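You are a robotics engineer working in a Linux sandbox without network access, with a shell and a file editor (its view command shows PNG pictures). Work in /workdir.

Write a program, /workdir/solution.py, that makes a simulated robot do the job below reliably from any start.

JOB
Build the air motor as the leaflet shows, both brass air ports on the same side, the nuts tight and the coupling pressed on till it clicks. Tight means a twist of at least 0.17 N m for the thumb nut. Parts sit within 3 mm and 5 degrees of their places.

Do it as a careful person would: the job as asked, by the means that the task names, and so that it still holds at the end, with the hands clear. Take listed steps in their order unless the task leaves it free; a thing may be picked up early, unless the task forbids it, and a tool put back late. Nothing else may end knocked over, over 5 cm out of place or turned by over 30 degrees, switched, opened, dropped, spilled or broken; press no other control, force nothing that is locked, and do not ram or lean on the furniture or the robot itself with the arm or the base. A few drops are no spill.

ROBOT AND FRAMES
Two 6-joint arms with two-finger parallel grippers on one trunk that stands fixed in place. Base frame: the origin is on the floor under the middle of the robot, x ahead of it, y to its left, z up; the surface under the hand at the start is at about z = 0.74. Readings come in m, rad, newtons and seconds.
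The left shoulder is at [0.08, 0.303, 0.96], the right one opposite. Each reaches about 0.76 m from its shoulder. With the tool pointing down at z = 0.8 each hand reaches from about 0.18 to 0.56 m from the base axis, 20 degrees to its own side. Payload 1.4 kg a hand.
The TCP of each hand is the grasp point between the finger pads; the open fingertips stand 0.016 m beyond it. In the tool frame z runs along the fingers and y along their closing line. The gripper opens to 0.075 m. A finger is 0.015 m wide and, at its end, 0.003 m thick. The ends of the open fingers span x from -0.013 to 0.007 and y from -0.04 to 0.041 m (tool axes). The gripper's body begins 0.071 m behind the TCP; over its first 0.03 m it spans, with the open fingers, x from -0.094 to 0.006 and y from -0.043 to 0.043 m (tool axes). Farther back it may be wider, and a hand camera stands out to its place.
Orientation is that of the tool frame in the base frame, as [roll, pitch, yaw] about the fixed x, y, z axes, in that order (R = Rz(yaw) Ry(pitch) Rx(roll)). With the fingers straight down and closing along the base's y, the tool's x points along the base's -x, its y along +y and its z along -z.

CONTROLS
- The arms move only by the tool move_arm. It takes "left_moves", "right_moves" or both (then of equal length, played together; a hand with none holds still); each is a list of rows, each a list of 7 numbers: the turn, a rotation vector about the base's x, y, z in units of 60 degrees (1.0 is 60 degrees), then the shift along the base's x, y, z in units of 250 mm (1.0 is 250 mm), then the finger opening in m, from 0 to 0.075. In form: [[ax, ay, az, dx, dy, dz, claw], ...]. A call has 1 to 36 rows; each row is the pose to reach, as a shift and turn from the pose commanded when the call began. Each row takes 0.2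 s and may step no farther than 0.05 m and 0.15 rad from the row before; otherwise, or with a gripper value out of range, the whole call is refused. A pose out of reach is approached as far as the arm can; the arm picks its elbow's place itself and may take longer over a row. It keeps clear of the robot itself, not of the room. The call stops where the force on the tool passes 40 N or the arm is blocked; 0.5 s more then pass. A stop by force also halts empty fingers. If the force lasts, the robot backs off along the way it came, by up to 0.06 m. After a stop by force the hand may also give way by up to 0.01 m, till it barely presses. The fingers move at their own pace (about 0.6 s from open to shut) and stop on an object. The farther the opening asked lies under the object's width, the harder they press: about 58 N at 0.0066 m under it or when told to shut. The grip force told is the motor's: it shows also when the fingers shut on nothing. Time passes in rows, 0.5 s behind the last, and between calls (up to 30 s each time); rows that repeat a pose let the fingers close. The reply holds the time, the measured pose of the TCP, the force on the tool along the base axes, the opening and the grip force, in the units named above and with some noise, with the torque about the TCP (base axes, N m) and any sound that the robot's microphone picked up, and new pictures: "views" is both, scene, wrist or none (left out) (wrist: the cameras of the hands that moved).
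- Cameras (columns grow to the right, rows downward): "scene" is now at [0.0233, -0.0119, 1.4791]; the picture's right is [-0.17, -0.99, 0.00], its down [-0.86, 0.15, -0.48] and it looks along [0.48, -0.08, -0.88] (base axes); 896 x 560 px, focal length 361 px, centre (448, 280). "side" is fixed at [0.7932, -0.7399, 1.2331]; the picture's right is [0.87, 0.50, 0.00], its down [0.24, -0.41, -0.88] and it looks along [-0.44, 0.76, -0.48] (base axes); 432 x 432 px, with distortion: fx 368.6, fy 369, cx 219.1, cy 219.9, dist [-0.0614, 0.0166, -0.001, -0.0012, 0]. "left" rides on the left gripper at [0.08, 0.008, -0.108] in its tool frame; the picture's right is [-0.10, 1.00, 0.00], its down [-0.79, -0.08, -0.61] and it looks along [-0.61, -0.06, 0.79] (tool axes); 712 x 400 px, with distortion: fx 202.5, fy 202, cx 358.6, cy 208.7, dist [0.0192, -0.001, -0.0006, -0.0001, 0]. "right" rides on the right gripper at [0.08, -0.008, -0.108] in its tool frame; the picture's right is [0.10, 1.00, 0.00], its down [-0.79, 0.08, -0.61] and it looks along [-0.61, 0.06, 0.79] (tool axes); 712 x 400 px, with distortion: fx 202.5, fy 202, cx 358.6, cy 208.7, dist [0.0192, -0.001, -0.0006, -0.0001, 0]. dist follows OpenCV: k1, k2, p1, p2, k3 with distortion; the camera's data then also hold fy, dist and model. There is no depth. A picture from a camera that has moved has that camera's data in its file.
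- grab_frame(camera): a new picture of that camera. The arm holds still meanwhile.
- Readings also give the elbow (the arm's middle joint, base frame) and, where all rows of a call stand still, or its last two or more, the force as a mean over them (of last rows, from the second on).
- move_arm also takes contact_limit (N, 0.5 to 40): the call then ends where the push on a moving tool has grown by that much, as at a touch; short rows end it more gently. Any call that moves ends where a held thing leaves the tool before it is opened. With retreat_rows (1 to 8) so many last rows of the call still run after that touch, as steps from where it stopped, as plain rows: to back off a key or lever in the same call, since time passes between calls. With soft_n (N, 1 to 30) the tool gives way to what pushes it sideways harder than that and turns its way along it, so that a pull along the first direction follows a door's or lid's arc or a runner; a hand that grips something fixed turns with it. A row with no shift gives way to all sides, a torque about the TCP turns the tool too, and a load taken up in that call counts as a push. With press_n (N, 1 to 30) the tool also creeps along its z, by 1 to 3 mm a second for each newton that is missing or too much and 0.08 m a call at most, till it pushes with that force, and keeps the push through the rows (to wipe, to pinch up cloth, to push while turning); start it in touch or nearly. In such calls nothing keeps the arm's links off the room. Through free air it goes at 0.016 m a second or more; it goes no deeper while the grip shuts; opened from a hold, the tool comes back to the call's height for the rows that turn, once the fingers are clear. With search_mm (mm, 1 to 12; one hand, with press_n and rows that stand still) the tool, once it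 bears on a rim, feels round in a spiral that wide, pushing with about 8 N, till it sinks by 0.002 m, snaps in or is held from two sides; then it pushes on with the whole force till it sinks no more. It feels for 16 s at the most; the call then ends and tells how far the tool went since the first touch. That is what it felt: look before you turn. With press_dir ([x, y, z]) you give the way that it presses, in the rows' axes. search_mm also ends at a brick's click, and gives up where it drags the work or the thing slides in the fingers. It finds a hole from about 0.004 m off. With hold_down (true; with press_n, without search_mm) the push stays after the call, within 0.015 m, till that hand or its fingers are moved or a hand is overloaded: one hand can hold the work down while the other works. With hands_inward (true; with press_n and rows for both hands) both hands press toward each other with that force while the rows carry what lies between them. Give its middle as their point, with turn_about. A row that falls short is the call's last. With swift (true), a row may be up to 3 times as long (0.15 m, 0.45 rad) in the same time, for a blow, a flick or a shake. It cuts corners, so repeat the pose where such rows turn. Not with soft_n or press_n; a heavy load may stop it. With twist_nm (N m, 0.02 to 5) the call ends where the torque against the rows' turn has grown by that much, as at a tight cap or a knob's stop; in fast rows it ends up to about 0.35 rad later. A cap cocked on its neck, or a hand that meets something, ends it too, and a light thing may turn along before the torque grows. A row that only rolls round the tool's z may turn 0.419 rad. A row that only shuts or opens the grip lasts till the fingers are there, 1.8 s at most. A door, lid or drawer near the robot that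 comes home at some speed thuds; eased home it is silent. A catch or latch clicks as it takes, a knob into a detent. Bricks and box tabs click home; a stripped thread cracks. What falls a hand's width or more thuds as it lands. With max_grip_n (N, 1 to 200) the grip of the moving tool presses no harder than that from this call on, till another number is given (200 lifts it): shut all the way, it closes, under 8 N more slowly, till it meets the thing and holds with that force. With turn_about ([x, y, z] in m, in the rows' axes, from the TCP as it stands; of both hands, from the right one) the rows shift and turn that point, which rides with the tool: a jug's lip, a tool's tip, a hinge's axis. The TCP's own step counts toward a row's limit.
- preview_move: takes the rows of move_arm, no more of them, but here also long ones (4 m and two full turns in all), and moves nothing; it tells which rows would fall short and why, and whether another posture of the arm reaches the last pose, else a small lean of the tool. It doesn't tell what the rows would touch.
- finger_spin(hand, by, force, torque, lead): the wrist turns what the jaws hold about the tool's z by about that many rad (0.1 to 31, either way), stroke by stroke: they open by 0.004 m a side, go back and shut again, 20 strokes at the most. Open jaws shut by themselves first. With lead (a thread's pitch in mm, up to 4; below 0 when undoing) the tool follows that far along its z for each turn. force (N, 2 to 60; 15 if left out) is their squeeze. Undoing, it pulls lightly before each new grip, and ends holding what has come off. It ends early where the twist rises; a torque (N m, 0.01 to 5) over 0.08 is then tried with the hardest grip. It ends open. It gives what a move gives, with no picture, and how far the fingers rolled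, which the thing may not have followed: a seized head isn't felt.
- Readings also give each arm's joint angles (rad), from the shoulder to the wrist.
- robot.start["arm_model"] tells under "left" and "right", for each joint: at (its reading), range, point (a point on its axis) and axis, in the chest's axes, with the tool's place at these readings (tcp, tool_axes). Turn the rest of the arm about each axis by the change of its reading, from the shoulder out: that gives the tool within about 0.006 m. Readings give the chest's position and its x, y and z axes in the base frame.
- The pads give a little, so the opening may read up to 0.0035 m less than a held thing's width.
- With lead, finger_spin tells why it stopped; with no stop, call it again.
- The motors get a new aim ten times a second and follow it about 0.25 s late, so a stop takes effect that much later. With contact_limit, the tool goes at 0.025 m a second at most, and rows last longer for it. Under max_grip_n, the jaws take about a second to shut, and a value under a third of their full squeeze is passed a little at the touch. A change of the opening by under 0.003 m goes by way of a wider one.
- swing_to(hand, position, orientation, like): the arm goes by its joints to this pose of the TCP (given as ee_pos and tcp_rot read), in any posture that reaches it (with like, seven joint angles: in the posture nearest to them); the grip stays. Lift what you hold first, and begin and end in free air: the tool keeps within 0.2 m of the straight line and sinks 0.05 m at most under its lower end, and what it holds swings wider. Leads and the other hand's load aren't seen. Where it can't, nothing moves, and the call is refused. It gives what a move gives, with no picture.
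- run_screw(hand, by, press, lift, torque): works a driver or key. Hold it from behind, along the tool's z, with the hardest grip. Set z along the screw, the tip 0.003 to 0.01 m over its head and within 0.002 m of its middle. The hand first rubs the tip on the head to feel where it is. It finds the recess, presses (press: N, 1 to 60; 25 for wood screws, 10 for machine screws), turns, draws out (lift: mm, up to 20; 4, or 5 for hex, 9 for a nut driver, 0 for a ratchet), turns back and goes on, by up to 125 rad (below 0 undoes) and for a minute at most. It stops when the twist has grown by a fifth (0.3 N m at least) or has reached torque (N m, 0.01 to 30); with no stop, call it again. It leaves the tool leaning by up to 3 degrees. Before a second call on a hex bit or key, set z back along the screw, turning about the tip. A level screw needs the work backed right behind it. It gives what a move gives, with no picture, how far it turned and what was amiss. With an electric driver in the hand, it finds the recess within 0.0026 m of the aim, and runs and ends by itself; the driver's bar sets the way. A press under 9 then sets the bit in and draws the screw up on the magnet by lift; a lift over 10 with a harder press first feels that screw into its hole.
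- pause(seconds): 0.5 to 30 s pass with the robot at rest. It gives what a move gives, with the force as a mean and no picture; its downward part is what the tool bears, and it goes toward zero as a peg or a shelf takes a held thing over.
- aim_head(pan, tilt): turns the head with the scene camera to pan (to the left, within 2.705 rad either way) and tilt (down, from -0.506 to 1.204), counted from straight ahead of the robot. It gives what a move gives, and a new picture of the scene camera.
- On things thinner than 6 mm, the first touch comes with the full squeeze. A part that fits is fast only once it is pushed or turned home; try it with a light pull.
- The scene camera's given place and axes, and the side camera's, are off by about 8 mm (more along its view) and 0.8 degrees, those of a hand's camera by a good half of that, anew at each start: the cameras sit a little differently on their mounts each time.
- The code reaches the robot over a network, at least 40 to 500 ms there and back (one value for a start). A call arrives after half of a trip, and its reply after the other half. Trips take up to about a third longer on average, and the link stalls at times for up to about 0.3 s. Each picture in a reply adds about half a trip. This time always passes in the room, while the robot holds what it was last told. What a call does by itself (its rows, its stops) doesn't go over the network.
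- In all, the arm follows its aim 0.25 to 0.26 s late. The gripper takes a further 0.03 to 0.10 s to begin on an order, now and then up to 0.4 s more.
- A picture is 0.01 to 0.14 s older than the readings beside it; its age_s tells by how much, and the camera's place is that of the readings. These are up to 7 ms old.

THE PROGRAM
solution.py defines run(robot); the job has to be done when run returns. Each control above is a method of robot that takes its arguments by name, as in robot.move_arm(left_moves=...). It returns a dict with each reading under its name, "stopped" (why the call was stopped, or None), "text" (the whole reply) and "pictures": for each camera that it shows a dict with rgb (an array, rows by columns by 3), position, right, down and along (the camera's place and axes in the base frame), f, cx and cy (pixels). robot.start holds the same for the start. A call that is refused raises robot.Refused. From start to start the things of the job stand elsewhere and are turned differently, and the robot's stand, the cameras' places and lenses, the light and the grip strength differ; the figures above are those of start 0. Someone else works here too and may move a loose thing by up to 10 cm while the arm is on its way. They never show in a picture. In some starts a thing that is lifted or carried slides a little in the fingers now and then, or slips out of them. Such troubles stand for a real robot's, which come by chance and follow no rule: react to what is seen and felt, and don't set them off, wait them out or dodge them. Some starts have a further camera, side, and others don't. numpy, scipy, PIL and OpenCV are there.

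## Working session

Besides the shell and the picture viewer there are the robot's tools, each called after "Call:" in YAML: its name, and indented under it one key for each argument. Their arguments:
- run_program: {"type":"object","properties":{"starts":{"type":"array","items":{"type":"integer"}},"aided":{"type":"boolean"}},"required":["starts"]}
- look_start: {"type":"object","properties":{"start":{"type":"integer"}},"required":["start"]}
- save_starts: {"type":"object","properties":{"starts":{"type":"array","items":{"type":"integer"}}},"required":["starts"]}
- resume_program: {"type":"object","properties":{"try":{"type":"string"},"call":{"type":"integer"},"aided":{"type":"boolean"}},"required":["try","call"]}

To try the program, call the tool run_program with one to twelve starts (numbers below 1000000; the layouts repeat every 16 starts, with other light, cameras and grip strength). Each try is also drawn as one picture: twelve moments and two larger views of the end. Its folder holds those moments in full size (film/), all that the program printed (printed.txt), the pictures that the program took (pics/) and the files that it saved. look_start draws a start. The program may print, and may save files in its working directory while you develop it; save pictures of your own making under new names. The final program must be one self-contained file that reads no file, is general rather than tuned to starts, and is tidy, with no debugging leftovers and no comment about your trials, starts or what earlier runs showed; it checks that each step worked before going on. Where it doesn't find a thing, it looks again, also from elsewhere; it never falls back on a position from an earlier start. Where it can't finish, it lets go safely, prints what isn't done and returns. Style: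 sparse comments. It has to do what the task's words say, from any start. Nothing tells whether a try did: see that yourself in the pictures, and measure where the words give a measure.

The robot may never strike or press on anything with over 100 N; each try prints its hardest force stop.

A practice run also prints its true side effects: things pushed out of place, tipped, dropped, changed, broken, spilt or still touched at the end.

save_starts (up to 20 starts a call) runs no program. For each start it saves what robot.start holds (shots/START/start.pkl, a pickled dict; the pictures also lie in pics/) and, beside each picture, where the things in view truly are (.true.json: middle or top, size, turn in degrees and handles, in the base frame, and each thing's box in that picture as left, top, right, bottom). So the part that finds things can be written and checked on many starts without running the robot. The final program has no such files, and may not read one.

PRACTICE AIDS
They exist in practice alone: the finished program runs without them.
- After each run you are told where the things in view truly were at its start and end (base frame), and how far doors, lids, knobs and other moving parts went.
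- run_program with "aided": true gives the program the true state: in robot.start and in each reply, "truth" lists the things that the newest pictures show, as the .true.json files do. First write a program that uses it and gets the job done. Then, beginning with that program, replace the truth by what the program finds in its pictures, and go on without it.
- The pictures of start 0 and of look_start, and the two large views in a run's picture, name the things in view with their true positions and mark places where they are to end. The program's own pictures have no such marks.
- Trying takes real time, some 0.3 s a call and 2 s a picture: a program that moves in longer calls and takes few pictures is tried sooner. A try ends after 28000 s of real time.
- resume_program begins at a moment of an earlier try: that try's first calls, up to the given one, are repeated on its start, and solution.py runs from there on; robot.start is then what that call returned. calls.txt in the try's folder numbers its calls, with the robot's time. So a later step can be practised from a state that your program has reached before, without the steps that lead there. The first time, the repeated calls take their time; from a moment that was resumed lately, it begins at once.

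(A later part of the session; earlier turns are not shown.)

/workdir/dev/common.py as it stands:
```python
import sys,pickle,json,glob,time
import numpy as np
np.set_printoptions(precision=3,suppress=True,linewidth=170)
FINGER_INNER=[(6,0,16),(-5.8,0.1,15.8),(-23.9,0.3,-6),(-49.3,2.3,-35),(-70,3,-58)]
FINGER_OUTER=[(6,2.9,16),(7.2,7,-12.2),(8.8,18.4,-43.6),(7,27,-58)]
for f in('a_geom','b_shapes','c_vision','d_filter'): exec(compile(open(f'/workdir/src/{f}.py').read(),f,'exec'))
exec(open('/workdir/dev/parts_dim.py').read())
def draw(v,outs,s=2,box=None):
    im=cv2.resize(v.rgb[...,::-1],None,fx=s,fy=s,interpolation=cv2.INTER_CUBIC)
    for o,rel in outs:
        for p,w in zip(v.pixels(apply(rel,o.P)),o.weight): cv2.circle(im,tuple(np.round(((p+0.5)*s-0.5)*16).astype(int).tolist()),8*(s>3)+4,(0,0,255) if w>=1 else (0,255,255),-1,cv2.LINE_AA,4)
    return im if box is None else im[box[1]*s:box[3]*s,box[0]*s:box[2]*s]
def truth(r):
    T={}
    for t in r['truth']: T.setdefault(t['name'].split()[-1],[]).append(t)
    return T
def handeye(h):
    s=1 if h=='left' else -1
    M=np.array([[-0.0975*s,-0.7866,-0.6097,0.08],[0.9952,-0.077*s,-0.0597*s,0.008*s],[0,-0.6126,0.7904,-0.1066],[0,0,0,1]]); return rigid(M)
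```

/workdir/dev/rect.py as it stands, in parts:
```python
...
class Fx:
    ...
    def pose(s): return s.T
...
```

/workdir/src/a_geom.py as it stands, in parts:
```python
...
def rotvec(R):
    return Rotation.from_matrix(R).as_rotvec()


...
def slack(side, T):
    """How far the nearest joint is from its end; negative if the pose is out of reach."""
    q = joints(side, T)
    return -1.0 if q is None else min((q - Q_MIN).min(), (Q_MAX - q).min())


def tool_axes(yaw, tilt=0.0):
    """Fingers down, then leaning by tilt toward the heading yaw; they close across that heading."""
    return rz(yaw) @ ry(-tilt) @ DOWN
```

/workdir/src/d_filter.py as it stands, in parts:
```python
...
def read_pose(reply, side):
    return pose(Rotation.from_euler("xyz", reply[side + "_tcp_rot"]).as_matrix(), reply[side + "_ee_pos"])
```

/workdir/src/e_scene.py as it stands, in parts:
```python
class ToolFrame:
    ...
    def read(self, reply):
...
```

View /workdir/w/a.png

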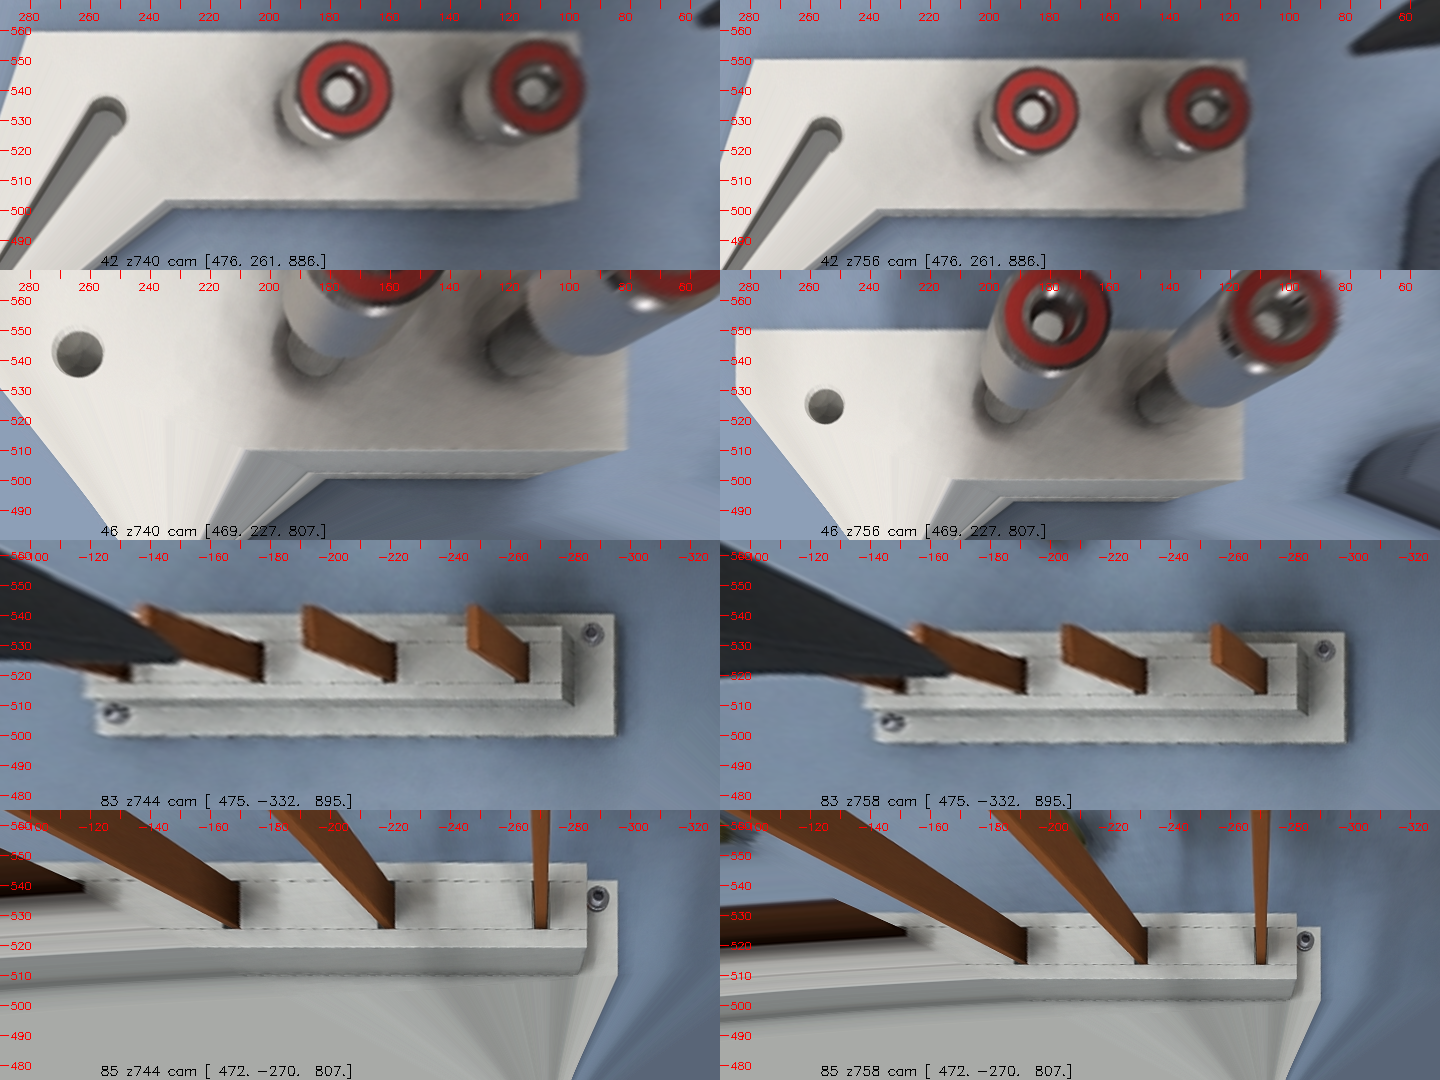

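```bash
cd /workdir; python3 - <<'E'
exec(open('/workdir/dev/common.py').read())
L=pickle.load(open('runs/004_start12/log.pkl','rb'))
p0=L[63]['cp']*0+L[-1]['cp']
for l in L[63:]:
    print(np.round((l['cp']-p0)*1e3,1),np.round((np.array(l['left_ee_pos'])-p0)*1e3,1),np.round(rotvec(read_pose(l,'left')[:3,:3]@l['cR'].T)/DEG,2),l['left_wrist_force'],l['clock'])
for s in(0,5,10):
    st=pickle.load(open(f'shots/{s}/start.pkl','rb')); print(st.keys()) if s==0 else 0
for z in(0.76,0.80,0.84,0.88,0.92,0.96):
    out=[]
    for tilt,dy in((0,0),(0,90),(10,0),(20,0),(30,0),(45,0),(55,0),(60,0),(30,45),(45,45)):
        r=[r for r in np.arange(0.1,0.8,0.005) if slack('left',pose(tool_axes(dy*DEG,tilt*DEG),[0.06+r,0.3,z]))>0.04]
        out.append('%d/%d:%.2f-%.3f'%(tilt,dy,r[0],r[-1]))
    print(z,*out)
E
```

```text
[0.5 0.  0. ] [-0.4  0.3  0.1] [ 0.17  0.1  -0.11] [-0.3, 1.0, -0.8] 72.5
[1. 0. 0.] [-0.1 -0.2  0.2] [ 0.14  0.05 -0.11] [-2.1, 0.1, 0.7] 73.4
[1.5 0.  0. ] [ 1.  -0.3  0.8] [ 0.08 -0.05  0.  ] [-0.9, 1.5, 0.0] 74.3
[2. 0. 0.] [ 1.1 -0.2  0.3] [ 0.08 -0.05  0.  ] [-2.5, 0.8, -0.8] 75.2
[1.5 0.  0. ] [ 1.2 -0.2  0.4] [ 0.08 -0.05  0.  ] [-1.2, 0.7, -0.8] 76.1
[1. 0. 0.] [ 1.1 -0.4  0.3] [ 0.08 -0.05  0.  ] [-0.6, -0.3, 0.6] 77.0
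[0.5 0.  0. ] [ 0.6 -1.2  0.5] [ 0.08 -0.05 -0.23] [2.8, -1.1, 0.6] 77.8
[0. 0. 0.] [ 0.7 -0.5  0.4] [ 0.11  0.   -0.11] [-0.7, -0.5, 1.0] 78.7
[-1.  0.  0.] [ 0.5 -0.7  0.4] [ 0.11  0.   -0.11] [1.3, -0.5, 0.4] 79.6
[-2.  0.  0.] [-1.4  0.5 -0.7] [ 0.28  0.3  -0.11] [1.7, 0.0, 0.4] 80.5
[0. 0. 0.] [-1.1 -0.1 -0.4] [0.22 0.2  0.  ] [-3.7, 1.5, 0.1] 81.3
[0.  0.5 0. ] [-0.6  0.6 -0.1] [0.22 0.2  0.11] [0.0, -0.2, -0.6] 82.3
[0. 1. 0.] [-0.6  0.6 -0.2] [0.22 0.2  0.11] [-1.2, 1.1, -0.7] 83.2
[0.  1.5 0. ] [-0.5  0.2 -0.2] [0.16 0.1  0.  ] [1.0, 0.3, -0.3] 84.1
[0. 2. 0.] [-0.2  0.8 -0.2] [0.16 0.1  0.11] [0.8, -1.9, 0.4] 85.0
[0.  1.5 0. ] [-0.2  0.8 -0.2] [0.16 0.1  0.11] [0.6, -0.3, 0.6] 85.8
[0. 1. 0.] [-0.2  0.8 -0.2] [0.16 0.1  0.11] [0.6, -0.4, 0.1] 86.7
[0.  0.5 0. ] [-0.8 -0.3 -0.4] [ 0.19  0.15 -0.06] [-4.0, 3.1, -2.2] 87.6
[0. 0. 0.] [-0.4  0.4 -0.2] [0.16 0.1  0.  ] [-1.4, 0.3, -0.1] 88.5
[ 0. -1.  0.] [-0.2 -0.3  0. ] [0.14 0.05 0.11] [-3.7, 1.2, -1.1] 89.3
[ 0. -2.  0.] [ 0.2 -1.7  0.4] [ 0.08 -0.05  0.  ] [-1.3, 1.3, -0.3] 90.2
[0. 0. 0.] [ 0.4 -0.9  0.4] [ 0.08 -0.05  0.11] [0.0, 0.2, -0.5] 91.1
[0.  0.  0.5] [ 0.4 -0.9  0.4] [ 0.08 -0.05  0.11] [0.6, -0.3, 0.3] 92.0
[0. 0. 1.] [ 0.3 -0.1  0.6] [0.16 0.1  0.17] [-0.5, 0.1, 0.1] 92.9
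[0.  0.  1.5] [ 0.3 -0.3  0.5] [0.11 0.   0.17] [0.6, 0.3, -0.8] 93.8
[0. 0. 2.] [-0.6 -0.2  1. ] [0.22 0.2  0.11] [-1.4, 0.5, -1.6] 94.7
[0.  0.  1.5] [-0.4 -0.   0.8] [0.22 0.2  0.17] [0.2, 0.0, 0.6] 95.5
[0. 0. 1.] [0.1 0.1 0.7] [0.16 0.1  0.17] [-0.8, -0.2, -0.3] 96.4
[0.  0.  0.5] [-0.1 -0.2  0.7] [0.16 0.1  0.11] [1.2, -1.7, 0.4] 97.3
[0. 0. 0.] [-0.4  0.2  0. ] [0.16 0.1  0.17] [-2.7, 1.4, 0.5] 98.2
[ 0.  0. -1.] [-0.1 -0.  -0.1] [0.11 0.   0.17] [0.4, 0.4, 0.4] 99.0
[ 0.  0. -2.] [ 0.6 -0.4 -0.2] [ 0.13 -0.07  0.17] [-0.7, -0.6, 0.7] 99.9
[0. 0. 0.] [-0.4 -0.3  0.2] [0.16 0.1  0.06] [0.6, -0.8, 0.1] 100.8
[0. 0. 0.] [-0.2 -0.3  0.1] [0.16 0.1  0.06] [-0.7, 0.2, -1.6] 102.5
[0. 0. 0.] [-0.2 -0.3  0.1] [0.16 0.1  0.06] [-0.5, 0.2, 0.3] 104.1
[0. 0. 0.] [-0.2 -0.3  0.1] [0.16 0.1  0.06] [-0.2, 0.0, -0.5] 105.8
dict_keys(['stopped', 'text', 'clock', 'left_ee_pos', 'left_tcp_rot', 'left_wrist_force', 'left_torque', 'left_finger_gap', 'left_finger_force', 'left_joint angles', 'left_elbow', 'right_ee_pos', 'right_tcp_rot', 'right_wrist_force', 'right_torque', 'right_finger_gap', 'right_finger_force', 'right_joint angles', 'right_elbow', 'chest position', 'chest axes', 'head pan, tilt', 'pictures', 'arm_model'])
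0.76 0/0:0.10-0.485 0/90:0.10-0.530 10/0:0.11-0.530 20/0:0.15-0.570 30/0:0.20-0.615 45/0:0.26-0.670 55/0:0.29-0.705 60/0:0.33-0.715 30/45:0.16-0.590 45/45:0.19-0.630
0.8 0/0:0.10-0.480 0/90:0.10-0.525 10/0:0.10-0.525 20/0:0.12-0.565 30/0:0.17-0.610 45/0:0.25-0.670 55/0:0.29-0.705 60/0:0.31-0.720 30/45:0.12-0.585 45/45:0.15-0.625
0.84 0/0:0.10-0.475 0/90:0.10-0.515 10/0:0.10-0.515 20/0:0.10-0.560 30/0:0.10-0.600 45/0:0.21-0.665 55/0:0.27-0.700 60/0:0.30-0.715 30/45:0.10-0.575 45/45:0.10-0.620
0.88 0/0:0.10-0.460 0/90:0.10-0.500 10/0:0.10-0.505 20/0:0.10-0.545 30/0:0.10-0.590 45/0:0.13-0.655 55/0:0.17-0.695 60/0:0.27-0.710 30/45:0.10-0.565 45/45:0.10-0.610
0.92 0/0:0.10-0.435 0/90:0.10-0.475 10/0:0.10-0.490 20/0:0.10-0.530 30/0:0.10-0.580 45/0:0.11-0.645 55/0:0.16-0.685 60/0:0.18-0.705 30/45:0.10-0.550 45/45:0.11-0.600
0.96 0/0:0.10-0.395 0/90:0.10-0.440 10/0:0.10-0.465 20/0:0.10-0.515 30/0:0.10-0.560 45/0:0.10-0.630 55/0:0.13-0.675 60/0:0.16-0.695 30/45:0.10-0.530 45/45:0.12-0.585
```

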